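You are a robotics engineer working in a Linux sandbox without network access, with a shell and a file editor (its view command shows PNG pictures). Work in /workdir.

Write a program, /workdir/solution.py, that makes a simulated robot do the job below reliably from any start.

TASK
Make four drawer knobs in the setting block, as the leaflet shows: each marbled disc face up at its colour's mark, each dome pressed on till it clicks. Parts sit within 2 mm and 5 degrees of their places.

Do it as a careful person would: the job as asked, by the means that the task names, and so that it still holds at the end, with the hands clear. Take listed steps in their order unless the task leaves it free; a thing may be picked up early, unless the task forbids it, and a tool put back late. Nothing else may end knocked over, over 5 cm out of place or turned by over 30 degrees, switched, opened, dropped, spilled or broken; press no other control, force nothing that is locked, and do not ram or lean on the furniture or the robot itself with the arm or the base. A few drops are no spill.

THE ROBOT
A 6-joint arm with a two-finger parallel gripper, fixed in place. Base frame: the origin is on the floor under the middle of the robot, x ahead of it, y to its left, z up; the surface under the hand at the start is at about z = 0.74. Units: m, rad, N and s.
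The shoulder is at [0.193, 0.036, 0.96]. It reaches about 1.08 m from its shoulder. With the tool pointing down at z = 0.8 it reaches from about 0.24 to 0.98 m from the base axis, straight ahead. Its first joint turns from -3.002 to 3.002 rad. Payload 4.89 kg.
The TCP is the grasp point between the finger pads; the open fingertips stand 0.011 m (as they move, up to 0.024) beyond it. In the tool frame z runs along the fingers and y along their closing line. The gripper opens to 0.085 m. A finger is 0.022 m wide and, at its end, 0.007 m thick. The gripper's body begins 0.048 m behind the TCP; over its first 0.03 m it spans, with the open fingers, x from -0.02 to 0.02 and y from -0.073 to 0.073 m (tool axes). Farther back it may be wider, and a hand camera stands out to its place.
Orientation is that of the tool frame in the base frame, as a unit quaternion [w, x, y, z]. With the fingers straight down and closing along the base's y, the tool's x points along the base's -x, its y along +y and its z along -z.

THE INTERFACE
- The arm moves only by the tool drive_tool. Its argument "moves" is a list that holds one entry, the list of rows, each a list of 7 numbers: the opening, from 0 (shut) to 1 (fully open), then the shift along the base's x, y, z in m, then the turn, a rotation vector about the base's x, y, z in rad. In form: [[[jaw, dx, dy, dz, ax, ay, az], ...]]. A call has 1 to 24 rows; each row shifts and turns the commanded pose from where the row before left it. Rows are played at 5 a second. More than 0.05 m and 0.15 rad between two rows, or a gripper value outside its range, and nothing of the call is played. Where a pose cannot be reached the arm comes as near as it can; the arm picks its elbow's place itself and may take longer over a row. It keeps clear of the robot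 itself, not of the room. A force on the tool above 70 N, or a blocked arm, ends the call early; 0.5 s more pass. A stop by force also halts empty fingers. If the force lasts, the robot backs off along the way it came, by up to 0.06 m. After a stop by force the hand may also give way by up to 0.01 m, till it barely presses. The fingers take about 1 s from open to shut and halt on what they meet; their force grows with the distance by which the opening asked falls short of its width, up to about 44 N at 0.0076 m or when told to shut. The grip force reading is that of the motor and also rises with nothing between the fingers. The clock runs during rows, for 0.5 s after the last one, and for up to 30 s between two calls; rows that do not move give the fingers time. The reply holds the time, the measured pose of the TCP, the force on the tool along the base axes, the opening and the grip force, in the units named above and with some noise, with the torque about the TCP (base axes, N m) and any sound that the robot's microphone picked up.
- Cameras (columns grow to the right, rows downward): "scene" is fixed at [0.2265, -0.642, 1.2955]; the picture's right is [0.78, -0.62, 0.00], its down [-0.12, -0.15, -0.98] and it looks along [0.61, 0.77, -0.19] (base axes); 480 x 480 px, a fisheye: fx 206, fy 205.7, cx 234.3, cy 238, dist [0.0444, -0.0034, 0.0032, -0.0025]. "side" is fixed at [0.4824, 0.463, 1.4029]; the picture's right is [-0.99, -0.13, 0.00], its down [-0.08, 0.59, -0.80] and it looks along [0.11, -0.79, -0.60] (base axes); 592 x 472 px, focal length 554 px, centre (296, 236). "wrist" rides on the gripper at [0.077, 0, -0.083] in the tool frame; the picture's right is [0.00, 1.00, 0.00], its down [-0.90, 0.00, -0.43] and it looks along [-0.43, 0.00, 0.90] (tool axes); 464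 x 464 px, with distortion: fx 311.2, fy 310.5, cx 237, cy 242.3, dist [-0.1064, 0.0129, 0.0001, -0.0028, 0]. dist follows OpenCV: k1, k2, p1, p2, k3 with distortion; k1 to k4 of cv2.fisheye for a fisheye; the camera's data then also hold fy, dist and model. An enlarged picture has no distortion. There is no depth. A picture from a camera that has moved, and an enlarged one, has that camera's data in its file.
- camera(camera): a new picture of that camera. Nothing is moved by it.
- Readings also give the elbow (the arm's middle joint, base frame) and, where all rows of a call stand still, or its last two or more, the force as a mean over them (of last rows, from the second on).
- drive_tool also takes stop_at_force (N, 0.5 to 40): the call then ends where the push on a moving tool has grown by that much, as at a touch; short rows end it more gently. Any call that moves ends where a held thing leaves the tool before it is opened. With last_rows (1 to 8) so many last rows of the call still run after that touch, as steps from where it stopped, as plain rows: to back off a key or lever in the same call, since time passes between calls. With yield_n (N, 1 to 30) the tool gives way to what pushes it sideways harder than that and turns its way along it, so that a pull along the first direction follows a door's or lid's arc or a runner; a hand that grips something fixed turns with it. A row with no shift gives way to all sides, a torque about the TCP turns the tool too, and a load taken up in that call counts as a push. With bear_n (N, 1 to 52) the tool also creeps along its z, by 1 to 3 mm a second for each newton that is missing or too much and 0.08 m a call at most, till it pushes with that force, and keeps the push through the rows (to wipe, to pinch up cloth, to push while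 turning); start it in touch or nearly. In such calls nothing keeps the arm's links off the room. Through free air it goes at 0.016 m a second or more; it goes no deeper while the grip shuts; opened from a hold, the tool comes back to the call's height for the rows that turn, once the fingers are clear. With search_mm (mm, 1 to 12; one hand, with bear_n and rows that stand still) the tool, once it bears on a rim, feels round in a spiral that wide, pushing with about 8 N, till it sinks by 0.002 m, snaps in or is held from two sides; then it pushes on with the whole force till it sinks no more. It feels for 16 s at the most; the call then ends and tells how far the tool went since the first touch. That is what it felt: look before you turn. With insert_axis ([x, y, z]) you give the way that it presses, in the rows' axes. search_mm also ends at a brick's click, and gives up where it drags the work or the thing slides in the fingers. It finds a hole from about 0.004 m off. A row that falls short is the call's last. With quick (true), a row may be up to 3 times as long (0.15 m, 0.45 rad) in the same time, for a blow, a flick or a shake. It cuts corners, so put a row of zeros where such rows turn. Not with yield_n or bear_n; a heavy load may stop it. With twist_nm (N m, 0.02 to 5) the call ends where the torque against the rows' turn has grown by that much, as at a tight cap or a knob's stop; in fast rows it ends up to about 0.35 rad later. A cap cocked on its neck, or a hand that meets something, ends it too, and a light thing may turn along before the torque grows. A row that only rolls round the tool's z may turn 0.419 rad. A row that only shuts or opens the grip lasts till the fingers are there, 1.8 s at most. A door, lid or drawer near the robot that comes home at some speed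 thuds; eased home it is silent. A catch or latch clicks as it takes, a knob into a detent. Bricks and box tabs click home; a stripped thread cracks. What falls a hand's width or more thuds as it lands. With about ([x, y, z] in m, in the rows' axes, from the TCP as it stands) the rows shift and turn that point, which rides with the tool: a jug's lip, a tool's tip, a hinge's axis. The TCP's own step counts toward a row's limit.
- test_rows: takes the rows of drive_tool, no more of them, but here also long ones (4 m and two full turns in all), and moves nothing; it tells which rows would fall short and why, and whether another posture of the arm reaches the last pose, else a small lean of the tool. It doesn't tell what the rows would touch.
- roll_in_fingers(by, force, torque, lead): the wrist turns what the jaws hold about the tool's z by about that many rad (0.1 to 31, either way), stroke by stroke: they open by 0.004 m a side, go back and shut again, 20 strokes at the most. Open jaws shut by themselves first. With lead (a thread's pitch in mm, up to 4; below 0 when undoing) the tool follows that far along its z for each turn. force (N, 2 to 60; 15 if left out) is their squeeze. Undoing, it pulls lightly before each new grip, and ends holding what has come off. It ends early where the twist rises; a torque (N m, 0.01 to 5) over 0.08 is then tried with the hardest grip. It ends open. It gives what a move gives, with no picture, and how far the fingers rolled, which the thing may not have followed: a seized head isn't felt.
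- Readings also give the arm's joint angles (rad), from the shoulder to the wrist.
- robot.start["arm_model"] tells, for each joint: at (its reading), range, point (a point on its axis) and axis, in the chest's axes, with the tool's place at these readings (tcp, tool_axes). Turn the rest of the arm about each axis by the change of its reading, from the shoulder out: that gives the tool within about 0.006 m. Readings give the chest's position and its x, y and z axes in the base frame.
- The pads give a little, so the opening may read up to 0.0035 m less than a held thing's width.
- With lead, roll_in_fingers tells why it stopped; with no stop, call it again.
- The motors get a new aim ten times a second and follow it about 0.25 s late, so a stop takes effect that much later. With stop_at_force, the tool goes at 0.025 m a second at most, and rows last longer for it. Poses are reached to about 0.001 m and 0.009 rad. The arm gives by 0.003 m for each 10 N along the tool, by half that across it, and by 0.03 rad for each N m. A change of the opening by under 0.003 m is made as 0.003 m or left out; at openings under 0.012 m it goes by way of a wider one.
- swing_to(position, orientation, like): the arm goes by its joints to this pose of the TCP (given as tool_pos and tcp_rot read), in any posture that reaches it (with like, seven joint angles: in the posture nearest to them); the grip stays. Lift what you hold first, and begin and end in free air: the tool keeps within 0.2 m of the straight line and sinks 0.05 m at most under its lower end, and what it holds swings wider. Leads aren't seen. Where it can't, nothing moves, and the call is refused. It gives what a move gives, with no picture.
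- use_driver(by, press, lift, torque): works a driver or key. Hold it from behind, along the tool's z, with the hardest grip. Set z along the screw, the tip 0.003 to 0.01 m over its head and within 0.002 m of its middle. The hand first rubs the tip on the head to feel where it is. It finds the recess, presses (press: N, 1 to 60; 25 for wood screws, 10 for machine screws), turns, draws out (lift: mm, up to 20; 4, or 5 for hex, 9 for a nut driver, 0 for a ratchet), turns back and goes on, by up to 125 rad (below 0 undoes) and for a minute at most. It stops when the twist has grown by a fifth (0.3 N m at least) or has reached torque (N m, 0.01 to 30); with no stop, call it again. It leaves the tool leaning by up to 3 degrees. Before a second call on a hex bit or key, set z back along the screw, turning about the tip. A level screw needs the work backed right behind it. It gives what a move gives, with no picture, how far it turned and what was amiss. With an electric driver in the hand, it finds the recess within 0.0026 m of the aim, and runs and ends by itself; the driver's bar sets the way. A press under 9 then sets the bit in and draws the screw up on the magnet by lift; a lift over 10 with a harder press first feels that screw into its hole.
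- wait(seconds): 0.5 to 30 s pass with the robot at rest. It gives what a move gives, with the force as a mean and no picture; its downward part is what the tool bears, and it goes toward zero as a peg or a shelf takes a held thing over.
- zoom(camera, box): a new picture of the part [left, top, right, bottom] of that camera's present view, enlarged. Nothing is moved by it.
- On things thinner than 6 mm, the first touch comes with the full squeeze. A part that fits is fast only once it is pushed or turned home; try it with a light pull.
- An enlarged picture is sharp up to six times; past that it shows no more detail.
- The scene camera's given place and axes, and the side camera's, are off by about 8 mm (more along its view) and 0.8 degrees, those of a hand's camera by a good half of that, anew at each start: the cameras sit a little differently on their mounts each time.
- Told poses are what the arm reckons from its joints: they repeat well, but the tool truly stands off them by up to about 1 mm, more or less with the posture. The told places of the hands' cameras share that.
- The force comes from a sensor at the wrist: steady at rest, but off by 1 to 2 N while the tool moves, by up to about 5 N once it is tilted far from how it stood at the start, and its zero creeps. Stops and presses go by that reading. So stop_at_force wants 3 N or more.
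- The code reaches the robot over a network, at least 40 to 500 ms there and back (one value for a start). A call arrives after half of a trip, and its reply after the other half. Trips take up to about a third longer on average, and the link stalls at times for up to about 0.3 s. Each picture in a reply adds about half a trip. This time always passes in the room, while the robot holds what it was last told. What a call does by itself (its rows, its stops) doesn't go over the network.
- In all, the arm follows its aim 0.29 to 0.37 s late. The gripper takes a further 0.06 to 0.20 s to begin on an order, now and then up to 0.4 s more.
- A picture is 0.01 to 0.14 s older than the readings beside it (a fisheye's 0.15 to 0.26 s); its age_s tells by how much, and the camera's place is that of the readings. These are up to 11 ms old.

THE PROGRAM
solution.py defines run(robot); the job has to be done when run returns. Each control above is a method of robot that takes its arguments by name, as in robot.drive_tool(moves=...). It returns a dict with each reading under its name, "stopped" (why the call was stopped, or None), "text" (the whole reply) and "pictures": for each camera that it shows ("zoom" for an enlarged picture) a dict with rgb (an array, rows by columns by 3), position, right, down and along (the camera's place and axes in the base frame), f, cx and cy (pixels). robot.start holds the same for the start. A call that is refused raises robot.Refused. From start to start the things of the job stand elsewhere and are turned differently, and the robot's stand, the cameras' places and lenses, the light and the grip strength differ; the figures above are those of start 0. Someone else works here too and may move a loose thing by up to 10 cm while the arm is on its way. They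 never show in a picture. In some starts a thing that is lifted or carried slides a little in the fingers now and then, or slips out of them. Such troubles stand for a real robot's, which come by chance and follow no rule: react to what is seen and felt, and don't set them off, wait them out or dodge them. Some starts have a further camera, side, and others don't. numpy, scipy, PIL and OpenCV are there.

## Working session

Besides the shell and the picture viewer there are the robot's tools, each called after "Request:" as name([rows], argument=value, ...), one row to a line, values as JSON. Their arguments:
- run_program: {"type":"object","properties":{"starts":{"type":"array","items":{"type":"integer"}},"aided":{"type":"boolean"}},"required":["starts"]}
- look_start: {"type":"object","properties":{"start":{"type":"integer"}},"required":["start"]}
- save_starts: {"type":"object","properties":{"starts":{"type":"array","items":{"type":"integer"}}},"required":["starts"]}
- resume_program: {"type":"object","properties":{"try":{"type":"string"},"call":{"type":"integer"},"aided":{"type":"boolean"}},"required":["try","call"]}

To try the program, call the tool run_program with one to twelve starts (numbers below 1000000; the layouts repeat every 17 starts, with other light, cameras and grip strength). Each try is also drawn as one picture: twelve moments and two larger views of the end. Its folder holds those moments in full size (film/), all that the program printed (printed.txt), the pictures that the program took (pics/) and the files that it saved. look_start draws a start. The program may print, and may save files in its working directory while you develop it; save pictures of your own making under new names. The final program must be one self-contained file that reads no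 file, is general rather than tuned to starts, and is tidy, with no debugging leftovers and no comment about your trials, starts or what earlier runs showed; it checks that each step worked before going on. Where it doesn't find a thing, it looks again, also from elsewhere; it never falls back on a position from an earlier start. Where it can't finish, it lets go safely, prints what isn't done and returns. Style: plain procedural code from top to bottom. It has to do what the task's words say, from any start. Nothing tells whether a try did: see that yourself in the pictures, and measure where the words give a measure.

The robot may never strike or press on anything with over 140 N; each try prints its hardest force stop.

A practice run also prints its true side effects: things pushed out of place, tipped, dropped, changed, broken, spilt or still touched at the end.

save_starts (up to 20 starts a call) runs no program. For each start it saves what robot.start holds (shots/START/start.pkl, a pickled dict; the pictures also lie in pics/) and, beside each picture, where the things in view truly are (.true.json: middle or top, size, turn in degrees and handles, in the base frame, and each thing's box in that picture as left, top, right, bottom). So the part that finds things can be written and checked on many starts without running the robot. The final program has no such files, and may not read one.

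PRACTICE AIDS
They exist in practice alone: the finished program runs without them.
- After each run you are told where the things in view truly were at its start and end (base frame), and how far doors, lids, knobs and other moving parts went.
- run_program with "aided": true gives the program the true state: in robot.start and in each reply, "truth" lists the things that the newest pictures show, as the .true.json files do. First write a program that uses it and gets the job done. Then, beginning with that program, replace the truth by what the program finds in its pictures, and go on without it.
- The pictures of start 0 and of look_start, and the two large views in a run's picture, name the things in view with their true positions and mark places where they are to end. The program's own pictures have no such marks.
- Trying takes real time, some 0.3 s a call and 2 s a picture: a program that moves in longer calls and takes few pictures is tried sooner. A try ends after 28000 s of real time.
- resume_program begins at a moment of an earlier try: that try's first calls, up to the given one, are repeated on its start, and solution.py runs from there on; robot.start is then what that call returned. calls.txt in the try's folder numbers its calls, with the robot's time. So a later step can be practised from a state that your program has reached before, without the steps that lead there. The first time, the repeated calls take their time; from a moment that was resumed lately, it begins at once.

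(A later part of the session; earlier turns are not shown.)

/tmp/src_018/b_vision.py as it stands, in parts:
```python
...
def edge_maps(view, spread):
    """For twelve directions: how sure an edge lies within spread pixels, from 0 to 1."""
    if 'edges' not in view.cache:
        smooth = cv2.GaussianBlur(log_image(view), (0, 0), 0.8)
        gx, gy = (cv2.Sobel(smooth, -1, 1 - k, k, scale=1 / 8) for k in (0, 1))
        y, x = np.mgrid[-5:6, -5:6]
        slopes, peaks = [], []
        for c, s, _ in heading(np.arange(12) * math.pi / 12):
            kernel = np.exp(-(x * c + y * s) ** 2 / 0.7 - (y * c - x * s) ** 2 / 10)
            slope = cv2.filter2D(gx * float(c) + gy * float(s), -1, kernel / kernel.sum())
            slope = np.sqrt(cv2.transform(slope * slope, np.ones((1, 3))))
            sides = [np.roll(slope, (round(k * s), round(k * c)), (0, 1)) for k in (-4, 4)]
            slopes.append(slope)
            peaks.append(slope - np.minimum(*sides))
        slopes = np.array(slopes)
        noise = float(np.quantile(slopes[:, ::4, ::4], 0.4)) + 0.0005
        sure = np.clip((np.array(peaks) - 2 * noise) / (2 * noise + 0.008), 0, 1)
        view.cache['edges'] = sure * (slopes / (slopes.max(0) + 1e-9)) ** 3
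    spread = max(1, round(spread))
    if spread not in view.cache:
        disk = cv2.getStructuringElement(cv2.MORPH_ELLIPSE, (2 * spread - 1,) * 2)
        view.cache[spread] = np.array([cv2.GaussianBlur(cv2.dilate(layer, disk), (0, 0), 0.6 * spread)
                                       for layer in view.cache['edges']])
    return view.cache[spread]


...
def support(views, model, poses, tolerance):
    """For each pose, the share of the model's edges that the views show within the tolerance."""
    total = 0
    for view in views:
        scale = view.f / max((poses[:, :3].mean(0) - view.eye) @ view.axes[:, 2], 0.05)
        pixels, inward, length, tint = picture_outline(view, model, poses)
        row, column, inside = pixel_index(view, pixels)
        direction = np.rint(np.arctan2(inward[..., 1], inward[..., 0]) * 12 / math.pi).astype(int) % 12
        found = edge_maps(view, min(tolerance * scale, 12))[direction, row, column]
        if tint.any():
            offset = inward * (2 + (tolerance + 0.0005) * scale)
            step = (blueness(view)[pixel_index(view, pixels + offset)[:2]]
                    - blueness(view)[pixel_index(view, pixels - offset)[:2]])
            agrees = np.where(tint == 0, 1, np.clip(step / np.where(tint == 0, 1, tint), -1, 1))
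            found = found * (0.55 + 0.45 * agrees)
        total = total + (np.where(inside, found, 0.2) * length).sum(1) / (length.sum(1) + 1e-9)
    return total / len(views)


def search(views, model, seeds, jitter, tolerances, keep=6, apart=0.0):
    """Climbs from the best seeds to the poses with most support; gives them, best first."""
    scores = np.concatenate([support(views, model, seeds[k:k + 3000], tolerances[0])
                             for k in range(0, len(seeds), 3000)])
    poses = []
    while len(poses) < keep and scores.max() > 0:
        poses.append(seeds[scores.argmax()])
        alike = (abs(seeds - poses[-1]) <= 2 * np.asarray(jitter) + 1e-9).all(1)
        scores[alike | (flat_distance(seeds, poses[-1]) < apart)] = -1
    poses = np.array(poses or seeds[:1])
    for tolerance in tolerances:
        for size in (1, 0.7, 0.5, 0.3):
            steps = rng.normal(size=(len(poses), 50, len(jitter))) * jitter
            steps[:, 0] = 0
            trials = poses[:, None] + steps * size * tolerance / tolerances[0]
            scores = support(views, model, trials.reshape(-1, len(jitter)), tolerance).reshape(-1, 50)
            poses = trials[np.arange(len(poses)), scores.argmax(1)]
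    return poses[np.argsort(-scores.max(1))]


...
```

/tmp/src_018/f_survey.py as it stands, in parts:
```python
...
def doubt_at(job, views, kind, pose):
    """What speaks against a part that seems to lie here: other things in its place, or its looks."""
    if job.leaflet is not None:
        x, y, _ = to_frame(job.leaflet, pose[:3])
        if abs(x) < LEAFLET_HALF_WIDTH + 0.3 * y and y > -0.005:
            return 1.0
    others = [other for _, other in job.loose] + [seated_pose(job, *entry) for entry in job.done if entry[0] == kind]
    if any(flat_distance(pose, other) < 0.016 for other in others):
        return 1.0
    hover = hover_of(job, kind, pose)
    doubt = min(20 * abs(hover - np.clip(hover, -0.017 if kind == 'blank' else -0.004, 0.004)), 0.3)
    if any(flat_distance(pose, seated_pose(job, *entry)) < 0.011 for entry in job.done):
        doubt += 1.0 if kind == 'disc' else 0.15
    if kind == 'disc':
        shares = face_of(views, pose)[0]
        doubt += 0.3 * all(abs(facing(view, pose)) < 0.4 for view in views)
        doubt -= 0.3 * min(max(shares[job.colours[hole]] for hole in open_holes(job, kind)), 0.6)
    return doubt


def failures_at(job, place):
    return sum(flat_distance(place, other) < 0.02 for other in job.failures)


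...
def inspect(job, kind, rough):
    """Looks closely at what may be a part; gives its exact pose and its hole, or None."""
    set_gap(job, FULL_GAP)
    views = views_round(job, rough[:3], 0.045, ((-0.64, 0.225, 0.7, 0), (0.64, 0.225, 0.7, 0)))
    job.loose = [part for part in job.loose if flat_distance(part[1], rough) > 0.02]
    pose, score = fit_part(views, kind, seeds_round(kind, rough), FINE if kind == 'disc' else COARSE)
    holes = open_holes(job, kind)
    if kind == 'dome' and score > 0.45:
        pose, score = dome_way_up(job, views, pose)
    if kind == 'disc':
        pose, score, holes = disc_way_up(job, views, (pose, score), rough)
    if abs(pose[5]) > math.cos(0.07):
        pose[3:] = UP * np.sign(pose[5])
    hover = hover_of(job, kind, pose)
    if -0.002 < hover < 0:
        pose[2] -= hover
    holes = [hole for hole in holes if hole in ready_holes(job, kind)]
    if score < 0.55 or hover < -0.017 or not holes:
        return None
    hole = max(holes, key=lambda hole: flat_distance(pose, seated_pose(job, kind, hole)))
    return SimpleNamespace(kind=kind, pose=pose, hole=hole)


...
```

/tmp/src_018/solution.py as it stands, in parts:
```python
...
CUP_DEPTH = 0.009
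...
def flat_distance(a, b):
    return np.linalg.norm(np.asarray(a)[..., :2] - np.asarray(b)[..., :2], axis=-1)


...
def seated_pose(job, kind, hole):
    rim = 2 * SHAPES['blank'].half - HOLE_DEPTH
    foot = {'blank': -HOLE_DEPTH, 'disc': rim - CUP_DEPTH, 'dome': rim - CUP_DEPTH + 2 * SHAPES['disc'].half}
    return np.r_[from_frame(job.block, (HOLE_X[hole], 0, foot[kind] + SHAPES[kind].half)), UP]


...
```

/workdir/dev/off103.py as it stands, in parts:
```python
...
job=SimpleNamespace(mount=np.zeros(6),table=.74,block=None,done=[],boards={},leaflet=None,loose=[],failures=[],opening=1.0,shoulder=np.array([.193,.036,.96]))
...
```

```bash
cd /workdir && python - <<'E'
p='src/f_survey.py'; s=open(p).read()
def sub(a,b):
    global s
    assert s.count(a)==1,a
    s=s.replace(a,b)
sub("""    if any(flat_distance(pose, seated_pose(job, *entry)) < 0.011 for entry in job.done):
        doubt +=""","""    if over_cup(job, pose):
        doubt +=""")
sub("""def failures_at(job, place):""","""def over_cup(job, place):
    return any(flat_distance(place, seated_pose(job, *entry)) < 0.011 for entry in job.done)


def failures_at(job, place):""")
sub("""    if score < 0.55 or hover < -0.017 or not holes:""","""    deepest = CUP_DEPTH + 0.001 if over_cup(job, pose) else 0.017
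    if score < 0.55 or hover < -deepest or not holes:""")
open(p,'w').write(s)
E
dev/build.sh; python dev/lint.py; python dev/off103.py | grep -e '->'; grep -c "DEV HOOKS" solution.py
```

```text
1661 solution.py
unused ['run']
survey unused set() missing {'setback'} shadow set()
fit_all unused set() missing {'setback'} shadow set()
long [] lines 1661
[] None
  -> [ 416.9 -356.3  751.9] tilt 155
  -> None
  -> None
0
```

Request:
run_program(starts=[112,113,114,115,116,117,118,119,120,121,122,123])

```text
start 112: the program ran to its end; ended at 1057 s after 571 calls; force stops 0; side effects: none; picture: runs/019_start112/film.png
truly, at the start (base frame, m): knob setting block middle [0.616, -0.258, 0.756], turned -53.0 degrees; brass knob blank middle [0.881, -0.047, 0.766], turned -133.0 degrees; teal marbled disc middle [0.742, -0.084, 0.76], turned -133.0 degrees; brass knob blank middle [0.838, -0.092, 0.766], turned -133.0 degrees; purple marbled disc middle [0.821, 0.0, 0.76], turned -83.0 degrees; brass knob blank middle [0.795, -0.138, 0.766], turned -133.0 degrees; pink marbled disc middle [0.702, -0.126, 0.76], turned -33.0 degrees; brass knob blank middle [0.722, -0.22, 0.754], turned 73.0 degrees; gold marbled disc middle [0.782, -0.042, 0.76], turned 17.0 degrees; clear dome middle [0.445, -0.37, 0.757], turned -9.0 degrees; clear dome middle [0.438, -0.44, 0.757], turned -122.0 degrees; clear dome middle [0.505, -0.45, 0.757], turned 8.0 degrees; clear dome middle [0.458, -0.541, 0.754], turned 31.0 degrees; dome board middle [0.406, -0.485, 0.749], turned -131.0 degrees
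truly, at the end (base frame, m): knob setting block middle [0.616, -0.258, 0.756], turned -53.0 degrees; brass knob blank middle [0.641, -0.279, 0.775], turned -163.0 degrees; teal marbled disc middle [0.567, -0.179, 0.784], turned -145.0 degrees; brass knob blank middle [0.678, -0.328, 0.775], turned -176.0 degrees; purple marbled disc middle [0.604, -0.229, 0.784], turned -136.0 degrees; brass knob blank middle [0.567, -0.179, 0.775], turned -144.0 degrees; pink marbled disc middle [0.64, -0.279, 0.784], turned -46.0 degrees; brass knob blank middle [0.604, -0.229, 0.775], turned -5.0 degrees; gold marbled disc middle [0.678, -0.328, 0.784], turned -12.0 degrees; clear dome middle [0.678, -0.328, 0.795], turned 11.0 degrees; clear dome middle [0.604, -0.229, 0.795], turned -101.0 degrees; clear dome middle [0.641, -0.279, 0.795], turned -22.0 degrees; clear dome middle [0.567, -0.179, 0.795], turned 42.0 degrees; knob leaflet middle [0.81, -0.438, 0.873], turned -134.0 degrees; blanks board middle [0.789, -0.089, 0.75], turned -133.0 degrees; dome board middle [0.406, -0.485, 0.749], turned -131.0 degrees
All four knobs are made.

start 113: the program ran to its end; ended at 1289 s after 632 calls; force stops 0; side effects: none; picture: runs/019_start113/film.png
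truly, at the start (base frame, m): knob setting block middle [0.626, -0.314, 0.756], turned -133.0 degrees; brass knob blank middle [0.96, -0.105, 0.754], turned 4.0 degrees; teal marbled disc middle [0.779, -0.119, 0.76], turned -135.0 degrees; brass knob blank middle [0.875, -0.13, 0.766], turned -135.0 degrees; purple marbled disc middle [0.861, -0.037, 0.76], turned -85.0 degrees; brass knob blank middle [0.831, -0.175, 0.766], turned -135.0 degrees; pink marbled disc middle [0.738, -0.16, 0.76], turned -35.0 degrees; brass knob blank middle [0.786, -0.219, 0.766], turned -135.0 degrees; gold marbled disc middle [0.82, -0.078, 0.76], turned 15.0 degrees; clear dome middle [0.47, -0.466, 0.757], turned 97.0 degrees; clear dome middle [0.291, -0.536, 0.754], turned -27.0 degrees; clear dome middle [0.499, -0.566, 0.754], turned -131.0 degrees; clear dome middle [0.422, -0.606, 0.757], turned 170.0 degrees; blanks board middle [0.826, -0.126, 0.75], turned -135.0 degrees
truly, at the end (base frame, m): knob setting block middle [0.625, -0.313, 0.756], turned -134.0 degrees; brass knob blank middle [0.696, -0.252, 0.775], turned -42.0 degrees; teal marbled disc middle [0.696, -0.252, 0.784], turned -146.0 degrees; brass knob blank middle [0.609, -0.341, 0.775], turned -155.0 degrees; purple marbled disc middle [0.652, -0.297, 0.784], turned -119.0 degrees; brass knob blank middle [0.566, -0.386, 0.775], turned -166.0 degrees; pink marbled disc middle [0.609, -0.342, 0.784], turned -48.0 degrees; brass knob blank middle [0.652, -0.296, 0.775], turned -145.0 degrees; gold marbled disc middle [0.566, -0.387, 0.784], turned -25.0 degrees; clear dome middle [0.609, -0.341, 0.795], turned 87.0 degrees; clear dome middle [0.652, -0.296, 0.795], turned 5.0 degrees; clear dome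 middle [0.696, -0.252, 0.795], turned -109.0 degrees; clear dome middle [0.566, -0.386, 0.795], turned -170.0 degrees; knob leaflet middle [0.755, -0.539, 0.873], turned -133.0 degrees; blanks board middle [0.826, -0.126, 0.75], turned -135.0 degrees; dome board middle [0.419, -0.531, 0.749], turned -141.0 degrees
truly, parts that move: gold bottle lid turns from 0 (shut) to 150 (open) degrees: 0 at the start, 0 to 0 on the way, 0 at the end
All four knobs are made.

start 114: the program ran to its end; ended at 1128 s after 598 calls; force stops 0; side effects: none; picture: runs/019_start114/film.png
truly, at the start (base frame, m): knob setting block middle [0.592, -0.341, 0.756], turned -132.0 degrees; brass knob blank middle [0.931, -0.129, 0.757], turned -78.0 degrees; teal marbled disc middle [0.743, -0.155, 0.76], turned -135.0 degrees; brass knob blank middle [0.84, -0.166, 0.766], turned -135.0 degrees; purple marbled disc middle [0.825, -0.073, 0.76], turned -85.0 degrees; brass knob blank middle [0.795, -0.21, 0.766], turned -135.0 degrees; pink marbled disc middle [0.702, -0.196, 0.76], turned -35.0 degrees; brass knob blank middle [0.76, -0.3, 0.757], turned -57.0 degrees; gold marbled disc middle [0.784, -0.114, 0.76], turned 15.0 degrees; clear dome middle [0.329, -0.457, 0.753], turned -103.0 degrees; clear dome middle [0.258, -0.6, 0.753], turned -60.0 degrees; clear dome middle [0.419, -0.516, 0.764], turned 17.0 degrees; clear dome middle [0.372, -0.575, 0.757], turned 100.0 degrees; clean stir stick middle [0.271, -0.827, 0.839], turned -114.0 degrees; dome board middle [0.375, -0.55, 0.749], turned -118.0 degrees; clean stir stick middle [0.314, -0.824, 0.839], turned 126.0 degrees
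truly, at the end (base frame, m): knob setting block middle [0.592, -0.341, 0.756], turned -132.0 degrees; brass knob blank middle [0.618, -0.324, 0.775], turned -97.0 degrees; teal marbled disc middle [0.66, -0.278, 0.784], turned -156.0 degrees; brass knob blank middle [0.576, -0.37, 0.775], turned -166.0 degrees; purple marbled disc middle [0.619, -0.324, 0.784], turned -104.0 degrees; brass knob blank middle [0.535, -0.415, 0.775], turned -170.0 degrees; pink marbled disc middle [0.577, -0.369, 0.784], turned -58.0 degrees; brass knob blank middle [0.66, -0.278, 0.775], turned -48.0 degrees; gold marbled disc middle [0.535, -0.415, 0.784], turned 8.0 degrees; clear dome middle [0.576, -0.37, 0.795], turned -122.0 degrees; clear dome middle [0.66, -0.278, 0.795], turned -65.0 degrees; clear dome middle [0.618, -0.324, 0.795], turned -23.0 degrees; clear dome middle [0.535, -0.415, 0.795], turned 113.0 degrees; knob leaflet middle [0.735, -0.598, 0.873], turned -122.0 degrees; blanks board middle [0.791, -0.161, 0.75], turned -135.0 degrees; dome board middle [0.375, -0.55, 0.749], turned -118.0 degrees
truly, parts that move: gold bottle lid turns from 0 (shut) to 150 (open) degrees: 0 at the start, 0 to 0 on the way, 0 at the end
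All four knobs are made.

start 115: the program ran to its end; ended at 1298 s after 683 calls; force stops 0; side effects: none; picture: runs/019_start115/film.png
truly, at the start (base frame, m): knob setting block middle [0.582, -0.285, 0.756], turned -135.0 degrees; brass knob blank middle [0.877, -0.057, 0.766], turned -135.0 degrees; teal marbled disc middle [0.736, -0.09, 0.76], turned -135.0 degrees; brass knob blank middle [0.832, -0.101, 0.766], turned -135.0 degrees; purple marbled disc middle [0.818, -0.008, 0.76], turned -85.0 degrees; brass knob blank middle [0.814, -0.175, 0.757], turned -174.0 degrees; pink marbled disc middle [0.695, -0.131, 0.76], turned -35.0 degrees; brass knob blank middle [0.744, -0.189, 0.766], turned -135.0 degrees; gold marbled disc middle [0.777, -0.049, 0.76], turned 15.0 degrees; clear dome middle [0.418, -0.426, 0.766], turned -132.0 degrees; clear dome middle [0.379, -0.497, 0.763], turned 86.0 degrees; clear dome middle [0.484, -0.44, 0.757], turned -131.0 degrees; clear dome middle [0.475, -0.5, 0.762], turned 162.0 degrees; dome board middle [0.407, -0.496, 0.749], turned -132.0 degrees; blanks board middle [0.783, -0.096, 0.75], turned -135.0 degrees; knob leaflet middle [0.738, -0.523, 0.873], turned -120.0 degrees
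truly, at the end (base frame, m): knob setting block middle [0.582, -0.285, 0.756], turned -135.0 degrees; brass knob blank middle [0.566, -0.313, 0.775], turned -165.0 degrees; teal marbled disc middle [0.654, -0.225, 0.784], turned -147.0 degrees; brass knob blank middle [0.522, -0.356, 0.775], turned -174.0 degrees; purple marbled disc middle [0.61, -0.268, 0.784], turned -103.0 degrees; brass knob blank middle [0.61, -0.269, 0.775], turned -173.0 degrees; pink marbled disc middle [0.566, -0.312, 0.784], turned -51.0 degrees; brass knob blank middle [0.654, -0.225, 0.775], turned -135.0 degrees; gold marbled disc middle [0.522, -0.356, 0.784], turned -17.0 degrees; clear dome middle [0.654, -0.225, 0.795], turned -102.0 degrees; clear dome middle [0.522, -0.356, 0.795], turned -21.0 degrees; clear dome middle [0.61, -0.269, 0.795], turned -101.0 degrees; clear dome middle [0.566, -0.313, 0.795], turned -143.0 degrees; knob leaflet middle [0.738, -0.523, 0.873], turned -120.0 degrees; dome board middle [0.407, -0.496, 0.749], turned -132.0 degrees; blanks board middle [0.783, -0.096, 0.75], turned -135.0 degrees
truly, parts that move: gold bottle lid turns from 0 (shut) to 150 (open) degrees: 0 at the start, 0 to 0 on the way, 0 at the end
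Trying again: the part slipped from the fingers.
All four knobs are made.

start 116: the program ran to its end; ended at 1164 s after 572 calls; force stops 0; side effects: none; picture: runs/019_start116/film.png
truly, at the start (base frame, m): knob setting block middle [0.57, -0.364, 0.756], turned -80.0 degrees; brass knob blank middle [0.884, -0.121, 0.766], turned -135.0 degrees; teal marbled disc middle [0.743, -0.155, 0.76], turned -135.0 degrees; brass knob blank middle [0.84, -0.166, 0.766], turned -135.0 degrees; purple marbled disc middle [0.825, -0.073, 0.76], turned -85.0 degrees; brass knob blank middle [0.795, -0.21, 0.766], turned -135.0 degrees; pink marbled disc middle [0.702, -0.196, 0.76], turned -35.0 degrees; brass knob blank middle [0.726, -0.286, 0.754], turned 8.0 degrees; gold marbled disc middle [0.784, -0.114, 0.76], turned 15.0 degrees; clear dome middle [0.377, -0.505, 0.757], turned -142.0 degrees; clear dome middle [0.303, -0.583, 0.757], turned 33.0 degrees; clear dome middle [0.498, -0.552, 0.753], turned 140.0 degrees; clear dome middle [0.397, -0.589, 0.766], turned -136.0 degrees; dome board middle [0.393, -0.54, 0.749], turned -136.0 degrees; stick pot middle [0.294, -0.838, 0.804], turned -45.0 degrees
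truly, at the end (base frame, m): knob setting block middle [0.57, -0.364, 0.756], turned -80.0 degrees; brass knob blank middle [0.573, -0.333, 0.775], turned -164.0 degrees; teal marbled disc middle [0.563, -0.271, 0.784], turned -122.0 degrees; brass knob blank middle [0.584, -0.394, 0.775], turned -165.0 degrees; purple marbled disc middle [0.573, -0.332, 0.784], turned -134.0 degrees; brass knob blank middle [0.594, -0.455, 0.775], turned -155.0 degrees; pink marbled disc middle [0.584, -0.394, 0.784], turned -26.0 degrees; brass knob blank middle [0.562, -0.271, 0.775], turned -8.0 degrees; gold marbled disc middle [0.594, -0.455, 0.784], turned -17.0 degrees; clear dome middle [0.594, -0.455, 0.795], turned -102.0 degrees; clear dome middle [0.573, -0.333, 0.795], turned 62.0 degrees; clear dome middle [0.562, -0.271, 0.795], turned 147.0 degrees; clear dome middle [0.584, -0.394, 0.795], turned -117.0 degrees; knob leaflet middle [0.777, -0.562, 0.873], turned -145.0 degrees; dome board middle [0.393, -0.54, 0.749], turned -136.0 degrees; blanks board middle [0.791, -0.161, 0.75], turned -135.0 degrees
truly, parts that move: gold bottle lid turns from 0 (shut) to 150 (open) degrees: 0 at the start, 0 to 0 on the way, 0 at the end
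All four knobs are made.

start 117: the program ran to its end; ended at 1487 s after 764 calls; force stops 0; side effects: none; picture: runs/019_start117/film.png
truly, at the start (base frame, m): knob setting block middle [0.566, -0.363, 0.756], turned -130.0 degrees; brass knob blank middle [0.913, -0.079, 0.754], turned -160.0 degrees; teal marbled disc middle [0.743, -0.155, 0.76], turned -135.0 degrees; brass knob blank middle [0.84, -0.166, 0.766], turned -135.0 degrees; purple marbled disc middle [0.825, -0.073, 0.76], turned -85.0 degrees; brass knob blank middle [0.795, -0.21, 0.766], turned -135.0 degrees; pink marbled disc middle [0.702, -0.196, 0.76], turned -35.0 degrees; brass knob blank middle [0.751, -0.255, 0.766], turned -135.0 degrees; gold marbled disc middle [0.784, -0.114, 0.76], turned 15.0 degrees; clear dome middle [0.337, -0.465, 0.753], turned -130.0 degrees; clear dome middle [0.281, -0.588, 0.757], turned 42.0 degrees; clear dome middle [0.483, -0.561, 0.754], turned 83.0 degrees; clear dome middle [0.309, -0.629, 0.757], turned -53.0 degrees; gold bottle lid middle [-0.006, -0.703, 0.778], turned to 0.0 degrees (shut 0.0, open 150.0); gold bottle cap middle [-0.013, -0.71, 0.778], turned -43.0 degrees; berry bottle lid middle [-0.08, -0.635, 0.778], turned to 0.0 degrees (shut 0.0, open 150.0)
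truly, at the end (base frame, m): knob setting block middle [0.566, -0.363, 0.756], turned -130.0 degrees; brass knob blank middle [0.631, -0.297, 0.775], turned 129.0 degrees; teal marbled disc middle [0.631, -0.298, 0.784], turned -157.0 degrees; brass knob blank middle [0.512, -0.441, 0.775], turned 154.0 degrees; purple marbled disc middle [0.592, -0.345, 0.784], turned -113.0 degrees; brass knob blank middle [0.552, -0.393, 0.775], turned -164.0 degrees; pink marbled disc middle [0.552, -0.393, 0.784], turned -58.0 degrees; brass knob blank middle [0.592, -0.344, 0.775], turned -155.0 degrees; gold marbled disc middle [0.513, -0.441, 0.784], turned -28.0 degrees; clear dome middle [0.552, -0.393, 0.795], turned -124.0 degrees; clear dome middle [0.631, -0.297, 0.795], turned 17.0 degrees; clear dome middle [0.512, -0.441, 0.795], turned 82.0 degrees; clear dome middle [0.592, -0.344, 0.795], turned -23.0 degrees; knob leaflet middle [0.744, -0.571, 0.873], turned -126.0 degrees; dome board middle [0.36, -0.552, 0.749], turned -146.0 degrees; blanks board middle [0.791, -0.161, 0.75], turned -135.0 degrees
truly, parts that move: gold bottle lid turns from 0 (shut) to 150 (open) degrees: 0 at the start, 0 to 0 on the way, 0 at the end; berry bottle lid turns from 0 (shut) to 150 (open) degrees: 0 at the start, 0 to 0 on the way, 0 at the end
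Trying again: the part slipped from the fingers.
Trying again: the dome was not gripped as planned.
Trying again: the part slipped from the fingers.
All four knobs are made.

start 118: the program ran to its end; ended at 1548 s after 693 calls; force stops 0; side effects: none; picture: runs/019_start118/film.png
truly, at the start (base frame, m): knob setting block middle [0.559, 0.204, 0.756], turned -16.0 degrees; brass knob blank middle [0.607, 0.579, 0.766], turned -89.0 degrees; teal marbled disc middle [0.533, 0.455, 0.76], turned -89.0 degrees; brass knob blank middle [0.608, 0.517, 0.766], turned -89.0 degrees; purple marbled disc middle [0.531, 0.571, 0.76], turned -39.0 degrees; brass knob blank middle [0.636, 0.455, 0.766], turned 109.0 degrees; pink marbled disc middle [0.534, 0.397, 0.76], turned 11.0 degrees; brass knob blank middle [0.61, 0.391, 0.766], turned -89.0 degrees; gold marbled disc middle [0.532, 0.513, 0.76], turned 61.0 degrees; clear dome middle [0.429, 0.019, 0.748], turned -150.0 degrees; clear dome middle [0.394, -0.101, 0.748], turned 88.0 degrees; clear dome middle [0.583, 0.0, 0.763], turned 3.0 degrees; clear dome middle [0.542, -0.087, 0.757], turned 94.0 degrees; blanks board middle [0.57, 0.485, 0.75], turned -89.0 degrees
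truly, at the end (base frame, m): knob setting block middle [0.559, 0.204, 0.756], turned -16.0 degrees; brass knob blank middle [0.651, 0.187, 0.775], turned -119.0 degrees; teal marbled disc middle [0.472, 0.238, 0.784], turned -97.0 degrees; brass knob blank middle [0.591, 0.204, 0.775], turned -109.0 degrees; purple marbled disc middle [0.531, 0.22, 0.784], turned -69.0 degrees; brass knob blank middle [0.472, 0.238, 0.775], turned 89.0 degrees; pink marbled disc middle [0.591, 0.204, 0.784], turned -5.0 degrees; brass knob blank middle [0.532, 0.221, 0.775], turned -98.0 degrees; gold marbled disc middle [0.65, 0.187, 0.784], turned 44.0 degrees; clear dome middle [0.651, 0.187, 0.795], turned -85.0 degrees; clear dome middle [0.591, 0.204, 0.795], turned 55.0 degrees; clear dome middle [0.532, 0.221, 0.795], turned 84.0 degrees; clear dome middle [0.472, 0.238, 0.795], turned 135.0 degrees; knob leaflet middle [0.829, 0.255, 0.873], turned -84.0 degrees; dome board middle [0.534, -0.069, 0.749], turned -106.0 degrees; blanks board middle [0.57, 0.485, 0.75], turned -89.0 degrees
truly, parts that move: gold bottle lid turns from 0 (shut) to 150 (open) degrees: 0 at the start, 0 to 0 on the way, 0 at the end; berry bottle lid turns from 0 (shut) to 150 (open) degrees: 0 at the start, 0 to 0 on the way, 0 at the end
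All four knobs are made.

start 119: the program ran to its end; ended at 1199 s after 593 calls; force stops 0; side effects: none; picture: runs/019_start119/film.png
truly, at the start (base frame, m): knob setting block middle [0.604, -0.298, 0.756], turned -99.0 degrees; brass knob blank middle [0.887, -0.057, 0.766], turned -135.0 degrees; teal marbled disc middle [0.746, -0.089, 0.76], turned -135.0 degrees; brass knob blank middle [0.842, -0.101, 0.766], turned -135.0 degrees; purple marbled disc middle [0.829, -0.008, 0.76], turned -85.0 degrees; brass knob blank middle [0.798, -0.145, 0.766], turned -135.0 degrees; pink marbled disc middle [0.705, -0.13, 0.76], turned -35.0 degrees; brass knob blank middle [0.753, -0.189, 0.766], turned -135.0 degrees; gold marbled disc middle [0.787, -0.049, 0.76], turned 15.0 degrees; clear dome middle [0.442, -0.401, 0.757], turned 78.0 degrees; clear dome middle [0.315, -0.518, 0.757], turned 114.0 degrees; clear dome middle [0.467, -0.501, 0.757], turned -88.0 degrees; clear dome middle [0.401, -0.547, 0.763], turned 24.0 degrees
truly, at the end (base frame, m): knob setting block middle [0.604, -0.298, 0.756], turned -99.0 degrees; brass knob blank middle [0.617, -0.269, 0.775], turned -166.0 degrees; teal marbled disc middle [0.626, -0.207, 0.784], turned -130.0 degrees; brass knob blank middle [0.607, -0.331, 0.775], turned -156.0 degrees; purple marbled disc middle [0.617, -0.269, 0.784], turned -120.0 degrees; brass knob blank middle [0.598, -0.392, 0.775], turned -164.0 degrees; pink marbled disc middle [0.608, -0.331, 0.784], turned -30.0 degrees; brass knob blank middle [0.626, -0.207, 0.775], turned -134.0 degrees; gold marbled disc middle [0.598, -0.391, 0.784], turned -16.0 degrees; clear dome middle [0.626,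 -0.207, 0.795], turned 59.0 degrees; clear dome middle [0.607, -0.331, 0.795], turned 154.0 degrees; clear dome middle [0.617, -0.269, 0.795], turned -68.0 degrees; clear dome middle [0.598, -0.392, 0.795], turned 118.0 degrees; knob leaflet middle [0.844, -0.427, 0.873], turned -124.0 degrees; dome board middle [0.404, -0.488, 0.749], turned -126.0 degrees; blanks board middle [0.793, -0.096, 0.75], turned -135.0 degrees
All four knobs are made.

start 120: the program ran to its end; ended at 985 s after 670 calls; force stops 0; side effects: none; picture: runs/019_start120/film.png
truly, at the start (base frame, m): knob setting block middle [0.594, -0.304, 0.756], turned 27.0 degrees; brass knob blank middle [0.884, -0.051, 0.766], turned -135.0 degrees; teal marbled disc middle [0.743, -0.084, 0.76], turned -135.0 degrees; brass knob blank middle [0.872, -0.128, 0.754], turned 114.0 degrees; purple marbled disc middle [0.825, -0.002, 0.76], turned -85.0 degrees; brass knob blank middle [0.795, -0.139, 0.766], turned -135.0 degrees; pink marbled disc middle [0.702, -0.125, 0.76], turned -35.0 degrees; brass knob blank middle [0.751, -0.184, 0.766], turned -135.0 degrees; gold marbled disc middle [0.784, -0.043, 0.76], turned 15.0 degrees; clear dome middle [0.4, -0.427, 0.766], turned -138.0 degrees; clear dome middle [0.282, -0.54, 0.757], turned 165.0 degrees; clear dome middle [0.466, -0.578, 0.748], turned 144.0 degrees; clear dome middle [0.386, -0.59, 0.755], turned -177.0 degrees; dome board middle [0.381, -0.495, 0.749], turned -138.0 degrees; clean stir stick middle [0.314, -0.753, 0.839], turned 126.0 degrees; clean stir stick middle [0.296, -0.792, 0.839], turned 3.0 degrees
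truly, at the end (base frame, m): knob setting block middle [0.594, -0.304, 0.756], turned 27.0 degrees; brass knob blank middle [0.563, -0.312, 0.775], turned -164.0 degrees; teal marbled disc middle [0.508, -0.34, 0.784], turned -149.0 degrees; brass knob blank middle [0.673, -0.255, 0.775], turned 139.0 degrees; purple marbled disc middle [0.563, -0.311, 0.784], turned -103.0 degrees; brass knob blank middle [0.508, -0.34, 0.775], turned -174.0 degrees; pink marbled disc middle [0.619, -0.283, 0.784], turned -47.0 degrees; brass knob blank middle [0.618, -0.283, 0.775], turned -143.0 degrees; gold marbled disc middle [0.674, -0.255, 0.784], turned 2.0 degrees; clear dome middle [0.673, -0.255, 0.795], turned -97.0 degrees; clear dome middle [0.563, -0.312, 0.795], turned -155.0 degrees; clear dome middle [0.508, -0.34, 0.795], turned -97.0 degrees; clear dome middle [0.618, -0.283, 0.795], turned -173.0 degrees; knob leaflet middle [0.813, -0.414, 0.873], turned -135.0 degrees; dome board middle [0.381, -0.495, 0.749], turned -138.0 degrees; blanks board middle [0.791, -0.09, 0.75], turned -135.0 degrees
Trying again: the part slipped from the fingers.
All four knobs are made.

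start 121: the program did not end by itself; ended at 34 s after 33 calls; force stops 0; side effects: none; picture: runs/019_start121/film.png
truly, at the start (base frame, m): knob setting block middle [0.52, -0.346, 0.756], turned -43.0 degrees; brass knob blank middle [0.884, -0.051, 0.766], turned -135.0 degrees; teal marbled disc middle [0.743, -0.084, 0.76], turned -135.0 degrees; brass knob blank middle [0.84, -0.095, 0.766], turned -135.0 degrees; purple marbled disc middle [0.825, -0.002, 0.76], turned -85.0 degrees; brass knob blank middle [0.795, -0.14, 0.766], turned -135.0 degrees; pink marbled disc middle [0.702, -0.125, 0.76], turned -35.0 degrees; brass knob blank middle [0.751, -0.184, 0.766], turned -135.0 degrees; gold marbled disc middle [0.784, -0.043, 0.76], turned 15.0 degrees; clear dome middle [0.412, -0.412, 0.757], turned 128.0 degrees; clear dome middle [0.363, -0.477, 0.757], turned -79.0 degrees; clear dome middle [0.488, -0.559, 0.748], turned -152.0 degrees; clear dome middle [0.307, -0.576, 0.757], turned -142.0 degrees; dome board middle [0.367, -0.495, 0.749], turned -137.0 degrees; clean stir stick middle [0.271, -0.757, 0.839], turned -114.0 degrees; clean stir stick middle [0.314, -0.753, 0.839], turned 126.0 degrees
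truly, at the end (base frame, m): knob setting block middle [0.52, -0.346, 0.756], turned -43.0 degrees; brass knob blank middle [0.884, -0.051, 0.766], turned -135.0 degrees; teal marbled disc middle [0.743, -0.084, 0.76], turned -135.0 degrees; brass knob blank middle [0.84, -0.095, 0.766], turned -135.0 degrees; purple marbled disc middle [0.825, -0.002, 0.76], turned -85.0 degrees; brass knob blank middle [0.795, -0.14, 0.766], turned -135.0 degrees; pink marbled disc middle [0.702, -0.125, 0.76], turned -35.0 degrees; brass knob blank middle [0.751, -0.184, 0.766], turned -135.0 degrees; gold marbled disc middle [0.784, -0.043, 0.76], turned 15.0 degrees; clear dome middle [0.412, -0.412, 0.757], turned 128.0 degrees; clear dome middle [0.363, -0.477, 0.757], turned -79.0 degrees; clear dome middle [0.488, -0.559, 0.748], turned -152.0 degrees; clear dome middle [0.307, -0.576, 0.757], turned -142.0 degrees; dome board middle [0.367, -0.495, 0.749], turned -137.0 degrees; clean stir stick middle [0.314, -0.753, 0.839], turned 126.0 degrees; clean stir stick middle [0.271, -0.757, 0.839], turned -114.0 degrees

start 122: the program ran to its end; ended at 1210 s after 649 calls; force stops 0; side effects: none; picture: runs/019_start122/film.png
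truly, at the start (base frame, m): knob setting block middle [0.39, -0.56, 0.756], turned -83.0 degrees; brass knob blank middle [0.678, -0.612, 0.766], turned 178.0 degrees; teal marbled disc middle [0.557, -0.532, 0.76], turned 178.0 degrees; brass knob blank middle [0.616, -0.61, 0.766], turned 178.0 degrees; purple marbled disc middle [0.673, -0.536, 0.76], turned -132.0 degrees; brass knob blank middle [0.553, -0.608, 0.766], turned 178.0 degrees; pink marbled disc middle [0.499, -0.531, 0.76], turned -82.0 degrees; brass knob blank middle [0.49, -0.607, 0.766], turned 178.0 degrees; gold marbled disc middle [0.615, -0.534, 0.76], turned -32.0 degrees; clear dome middle [0.088, -0.537, 0.766], turned 177.0 degrees; clear dome middle [-0.019, -0.525, 0.763], turned 172.0 degrees; clear dome middle [0.136, -0.636, 0.757], turned 171.0 degrees; clear dome middle [0.011, -0.624, 0.763], turned 94.0 degrees; dome board middle [0.027, -0.573, 0.749], turned 177.0 degrees; knob leaflet middle [0.28, -0.831, 0.873], turned -176.0 degrees
truly, at the end (base frame, m): knob setting block middle [0.39, -0.56, 0.756], turned -83.0 degrees; brass knob blank middle [0.394, -0.528, 0.775], turned 157.0 degrees; teal marbled disc middle [0.386, -0.467, 0.784], turned 165.0 degrees; brass knob blank middle [0.402, -0.59, 0.775], turned 167.0 degrees; purple marbled disc middle [0.394, -0.528, 0.784], turned -147.0 degrees; brass knob blank middle [0.386, -0.467, 0.775], turned 168.0 degrees; pink marbled disc middle [0.401, -0.59, 0.784], turned -81.0 degrees; brass knob blank middle [0.41, -0.652, 0.775], turned 179.0 degrees; gold marbled disc middle [0.41, -0.652, 0.784], turned -54.0 degrees; clear dome middle [0.41, -0.652, 0.795], turned -153.0 degrees; clear dome middle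 [0.402, -0.59, 0.795], turned 125.0 degrees; clear dome middle [0.386, -0.467, 0.795], turned -159.0 degrees; clear dome middle [0.394, -0.528, 0.795], turned 63.0 degrees; blanks board middle [0.585, -0.571, 0.75], turned 178.0 degrees; knob leaflet middle [0.28, -0.831, 0.873], turned -176.0 degrees; dome board middle [0.027, -0.573, 0.749], turned 177.0 degrees
truly, parts that move: gold bottle lid turns from 0 (shut) to 150 (open) degrees: 0 at the start, 0 to 0 on the way, 0 at the end
All four knobs are made.

start 123: the program ran to its end; ended at 1299 s after 696 calls; force stops 0; side effects: none; picture: runs/019_start123/film.png
truly, at the start (base frame, m): knob setting block middle [0.62, -0.307, 0.756], turned -160.0 degrees; brass knob blank middle [0.884, -0.051, 0.766], turned -135.0 degrees; teal marbled disc middle [0.743, -0.084, 0.76], turned -135.0 degrees; brass knob blank middle [0.84, -0.095, 0.766], turned -135.0 degrees; purple marbled disc middle [0.825, -0.002, 0.76], turned -85.0 degrees; brass knob blank middle [0.795, -0.139, 0.766], turned -135.0 degrees; pink marbled disc middle [0.702, -0.125, 0.76], turned -35.0 degrees; brass knob blank middle [0.751, -0.184, 0.766], turned -135.0 degrees; gold marbled disc middle [0.784, -0.043, 0.76], turned 15.0 degrees; clear dome middle [0.317, -0.397, 0.748], turned -95.0 degrees; clear dome middle [0.341, -0.526, 0.757], turned -147.0 degrees; clear dome middle [0.458, -0.517, 0.757], turned 123.0 degrees; clear dome middle [0.36, -0.588, 0.757], turned -84.0 degrees; clean stir stick middle [0.271, -0.757, 0.839], turned -114.0 degrees; clean stir stick middle [0.314, -0.753, 0.839], turned 126.0 degrees; clean stir stick middle [0.296, -0.792, 0.839], turned 3.0 degrees
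truly, at the end (base frame, m): knob setting block middle [0.62, -0.307, 0.756], turned -160.0 degrees; brass knob blank middle [0.652, -0.304, 0.775], turned -163.0 degrees; teal marbled disc middle [0.71, -0.284, 0.784], turned -147.0 degrees; brass knob blank middle [0.593, -0.326, 0.775], turned -165.0 degrees; purple marbled disc middle [0.651, -0.304, 0.784], turned -119.0 degrees; brass knob blank middle [0.535, -0.347, 0.775], turned -173.0 degrees; pink marbled disc middle [0.593, -0.326, 0.784], turned -50.0 degrees; brass knob blank middle [0.71, -0.284, 0.775], turned -134.0 degrees; gold marbled disc middle [0.536, -0.347, 0.784], turned -19.0 degrees; clear dome middle [0.71, -0.284, 0.795], turned 165.0 degrees; clear dome middle [0.652, -0.304, 0.795], turned -115.0 degrees; clear dome middle [0.535, -0.347, 0.795], turned 131.0 degrees; clear dome middle [0.593, -0.326, 0.795], turned -54.0 degrees; knob leaflet middle [0.824, -0.456, 0.873], turned -123.0 degrees; blanks board middle [0.791, -0.09, 0.75], turned -135.0 degrees; dome board middle [0.389, -0.498, 0.749], turned -138.0 degrees
truly, parts that move: gold bottle lid turns from 0 (shut) to 150 (open) degrees: 0 at the start, 0 to 0 on the way, 0 at the end
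Trying again: the part slipped from the fingers.
All four knobs are made.
```

```bash
cd /workdir && mkdir -p /tmp/src_019 && cp src/*.py solution.py /tmp/src_019/; ls -la --time-style=full-iso runs/019_start121 runs/019_start121/pics | cut -c24-; echo ---; cat runs/019_start121/printed.txt; echo ---; tail -8 runs/019_start121/calls.txt; free -m; nproc; df -h /workdir /tmp | cat; cat /sys/fs/cgroup/memory.max /sys/fs/cgroup/memory.events /sys/fs/cgroup/memory.peak 2>/dev/null
```

```text
nt   4096 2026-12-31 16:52:13.146015450 +0000 .
nt   4096 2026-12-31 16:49:11.158006750 +0000 ..
nt    600 1970-01-01 00:00:00.000000000 +0000 calls.txt
nt   4096 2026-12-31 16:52:12.730015430 +0000 film
nt 827369 1970-01-01 00:00:00.000000000 +0000 film.png
nt   4096 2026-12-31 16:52:07.282015169 +0000 pics
nt      0 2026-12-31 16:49:08.950227718 +0000 printed.txt
nt  80266 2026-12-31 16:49:08.422424601 +0000 solution.py



t   4096 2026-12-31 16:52:07.282015169 +0000 .
t   4096 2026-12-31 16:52:13.146015450 +0000 ..
t    276 1970-01-01 00:00:00.000000000 +0000 000_scene.json
t 288625 1970-01-01 00:00:00.000000000 +0000 000_scene.png
t    198 1970-01-01 00:00:00.000000000 +0000 000_side.json
t 413333 1970-01-01 00:00:00.000000000 +0000 000_side.png
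t    272 1970-01-01 00:00:00.000000000 +0000 000_wrist.json
t 320901 1970-01-01 00:00:00.000000000 +0000 000_wrist.png
t    198 1970-01-01 00:00:00.000000000 +0000 003_zoom.json
t 330123 1970-01-01 00:00:00.000000000 +0000 003_zoom.png
t    199 1970-01-01 00:00:00.000000000 +0000 007_zoom.json
t 313548 1970-01-01 00:00:00.000000000 +0000 007_zoom.png
t    200 1970-01-01 00:00:00.000000000 +0000 010_zoom.json
t 299029 1970-01-01 00:00:00.000000000 +0000 010_zoom.png
t    198 1970-01-01 00:00:00.000000000 +0000 014_zoom.json
t 307871 1970-01-01 00:00:00.000000000 +0000 014_zoom.png
t    203 1970-01-01 00:00:00.000000000 +0000 017_zoom.json
t 312361 1970-01-01 00:00:00.000000000 +0000 017_zoom.png
t    201 1970-01-01 00:00:00.000000000 +0000 021_zoom.json
t 336373 1970-01-01 00:00:00.000000000 +0000 021_zoom.png
t    201 1970-01-01 00:00:00.000000000 +0000 025_zoom.json
t 331378 1970-01-01 00:00:00.000000000 +0000 025_zoom.png
t    198 1970-01-01 00:00:00.000000000 +0000 028_zoom.json
t 333453 1970-01-01 00:00:00.000000000 +0000 028_zoom.png
t    199 1970-01-01 00:00:00.000000000 +0000 031_zoom.json
t 335195 1970-01-01 00:00:00.000000000 +0000 031_zoom.png
t    200 1970-01-01 00:00:00.000000000 +0000 035_zoom.json
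t 327968 1970-01-01 00:00:00.000000000 +0000 035_zoom.png
t    200 1970-01-01 00:00:00.000000000 +0000 038_zoom.json
t 330377 1970-01-01 00:00:00.000000000 +0000 038_zoom.png
---
---
26 28.4 s drive_tool
27 28.5 s zoom
28 28.8 s test_rows
29 31.0 s drive_tool
30 31.1 s zoom
31 31.3 s test_rows
32 33.4 s drive_tool
33 33.5 s zoom
               total        used        free      shared  buff/cache   available
Mem:            3984         343        3662          13         204        3641
Swap:              0           0           0
2
Filesystem      Size  Used Avail Use% Mounted on
/dev/vda        252G  4.9G   77G   6% /
/dev/vda        252G  4.9G   77G   6% /
```

View /workdir/runs/019_start121/film.png

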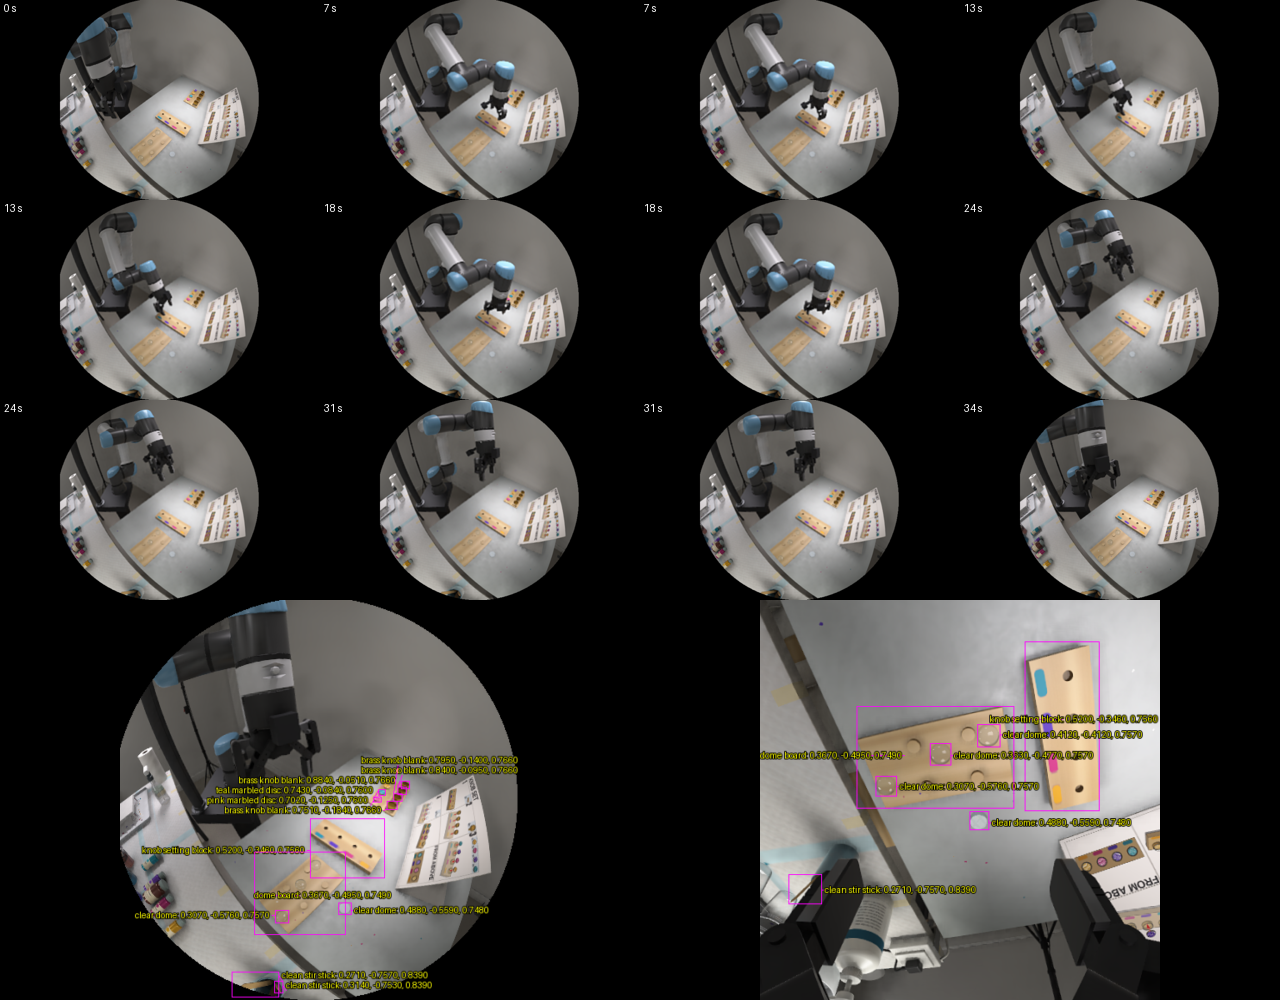

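```bash
cd /workdir && python - <<'E'
p='src/b_vision.py'; s=open(p).read()
def sub(a,b):
    global s
    assert s.count(a)==1,a
    s=s.replace(a,b)
sub("within spread pixels, from 0 to 1.","within spread pixels, from 0 to 255.")
sub("view.cache['edges'] = sure * (slopes / (slopes.max(0) + 1e-9)) ** 3","view.cache['edges'] = np.rint(255 * sure * (slopes / (slopes.max(0) + 1e-9)) ** 3).astype(np.uint8)")
sub("[direction, row, column]\n","[direction, row, column] / 255\n")
sub("""support(views, model, seeds[k:k + 3000], tolerances[0])
                             for k in range(0, len(seeds), 3000)])""","""support(views, model, seeds[k:k + 1000], tolerances[0])
                             for k in range(0, len(seeds), 1000)])""")
open(p,'w').write(s)
E
grep -n "edge_maps\|cache\['edges'\]" src/*.py | cut -c1-140; dev/build.sh; python dev/lint.py; python dev/mem121.py 019_start121; python dev/mem121.py 019_start120 x; python dev/off103.py | head -10
```

```text
src/b_vision.py:64:def edge_maps(view, spread):
src/b_vision.py:81:        view.cache['edges'] = np.rint(255 * sure * (slopes / (slopes.max(0) + 1e-9)) ** 3).astype(np.uint8)
src/b_vision.py:86:                                       for layer in view.cache['edges']])
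src/b_vision.py:96:    edge_maps(view, 1)
src/b_vision.py:99:    return SimpleNamespace(**{**vars(view), 'cache': {'edges': view.cache['edges'] * (within == 0)}})
src/b_vision.py:260:        found = edge_maps(view, min(tolerance * scale, 12))[direction, row, column] / 255
1661 solution.py
unused ['run']
survey unused set() missing {'setback'} shadow set()
fit_all unused set() missing {'setback'} shadow set()
long [] lines 1661
[] None
imports      peak 92 MB now 93
block        peak 182 MB now 119
calibrate    peak 239 MB now 101
map 3.7s     peak 301 MB now 266
[ 0.5254 -0.3408  0.7714 -0.7443] {'domes': array([ 0.3671, -0.4968,  0.7394,  3.8892]), 'rack': array([ 0.7923, -0.092 ,  0.7394,  3.9232])} [ 0.7868 -0.3528  0.7394 -2.1772]
imports      peak 92 MB now 92
block        peak 183 MB now 117
calibrate    peak 237 MB now 144
map 3.9s     peak 294 MB now 165
[ 0.5902 -0.2976  0.7719  0.4775] {'domes': array([ 0.3814, -0.4961,  0.7399,  3.8806]), 'rack': array([ 0.7914, -0.0895,  0.7399,  3.9296])} [ 0.7488 -0.3471  0.7399 -2.3591]
look_over    peak 294 MB now 168
inspect      peak 294 MB now 165
namespace(kind='blank', pose=array([ 0.7954, -0.1397,  0.7647,  0.    ,  0.    ,  1.    ]), hole=0)
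reach        peak 294 MB now 165
81 [ 0.4  -0.38  0.74] ['[ 415.8 -355.5  756.4] tilt 5', '[ 463.9 -571.2  755.5] tilt 103']
    fit 2 [ 415.7 -354.7  755.5] tilt 26 0.86 hover 0.8
    fit 3 [ 416.9 -356.3  751.4] tilt 154 0.88 hover -0.4
    fit 3 [ 415.6 -354.9  755.4] tilt 25 0.87 hover 0.7
  -> [ 416.9 -356.3  751.9] tilt 154
160 [ 0.5  -0.32  0.74] ['[ 509.  -341.9  790. ] tilt 24']
    fit 2 [ 508.6 -341.1  789.7] tilt 33 0.55 hover -17.3
    fit 3 [ 509.1 -341.6  791.2] tilt 29 0.63 hover -15.1
    fit 3 [ 509.9 -343.3  782.8] tilt 148 0.38 hover -21.0
  -> None
```

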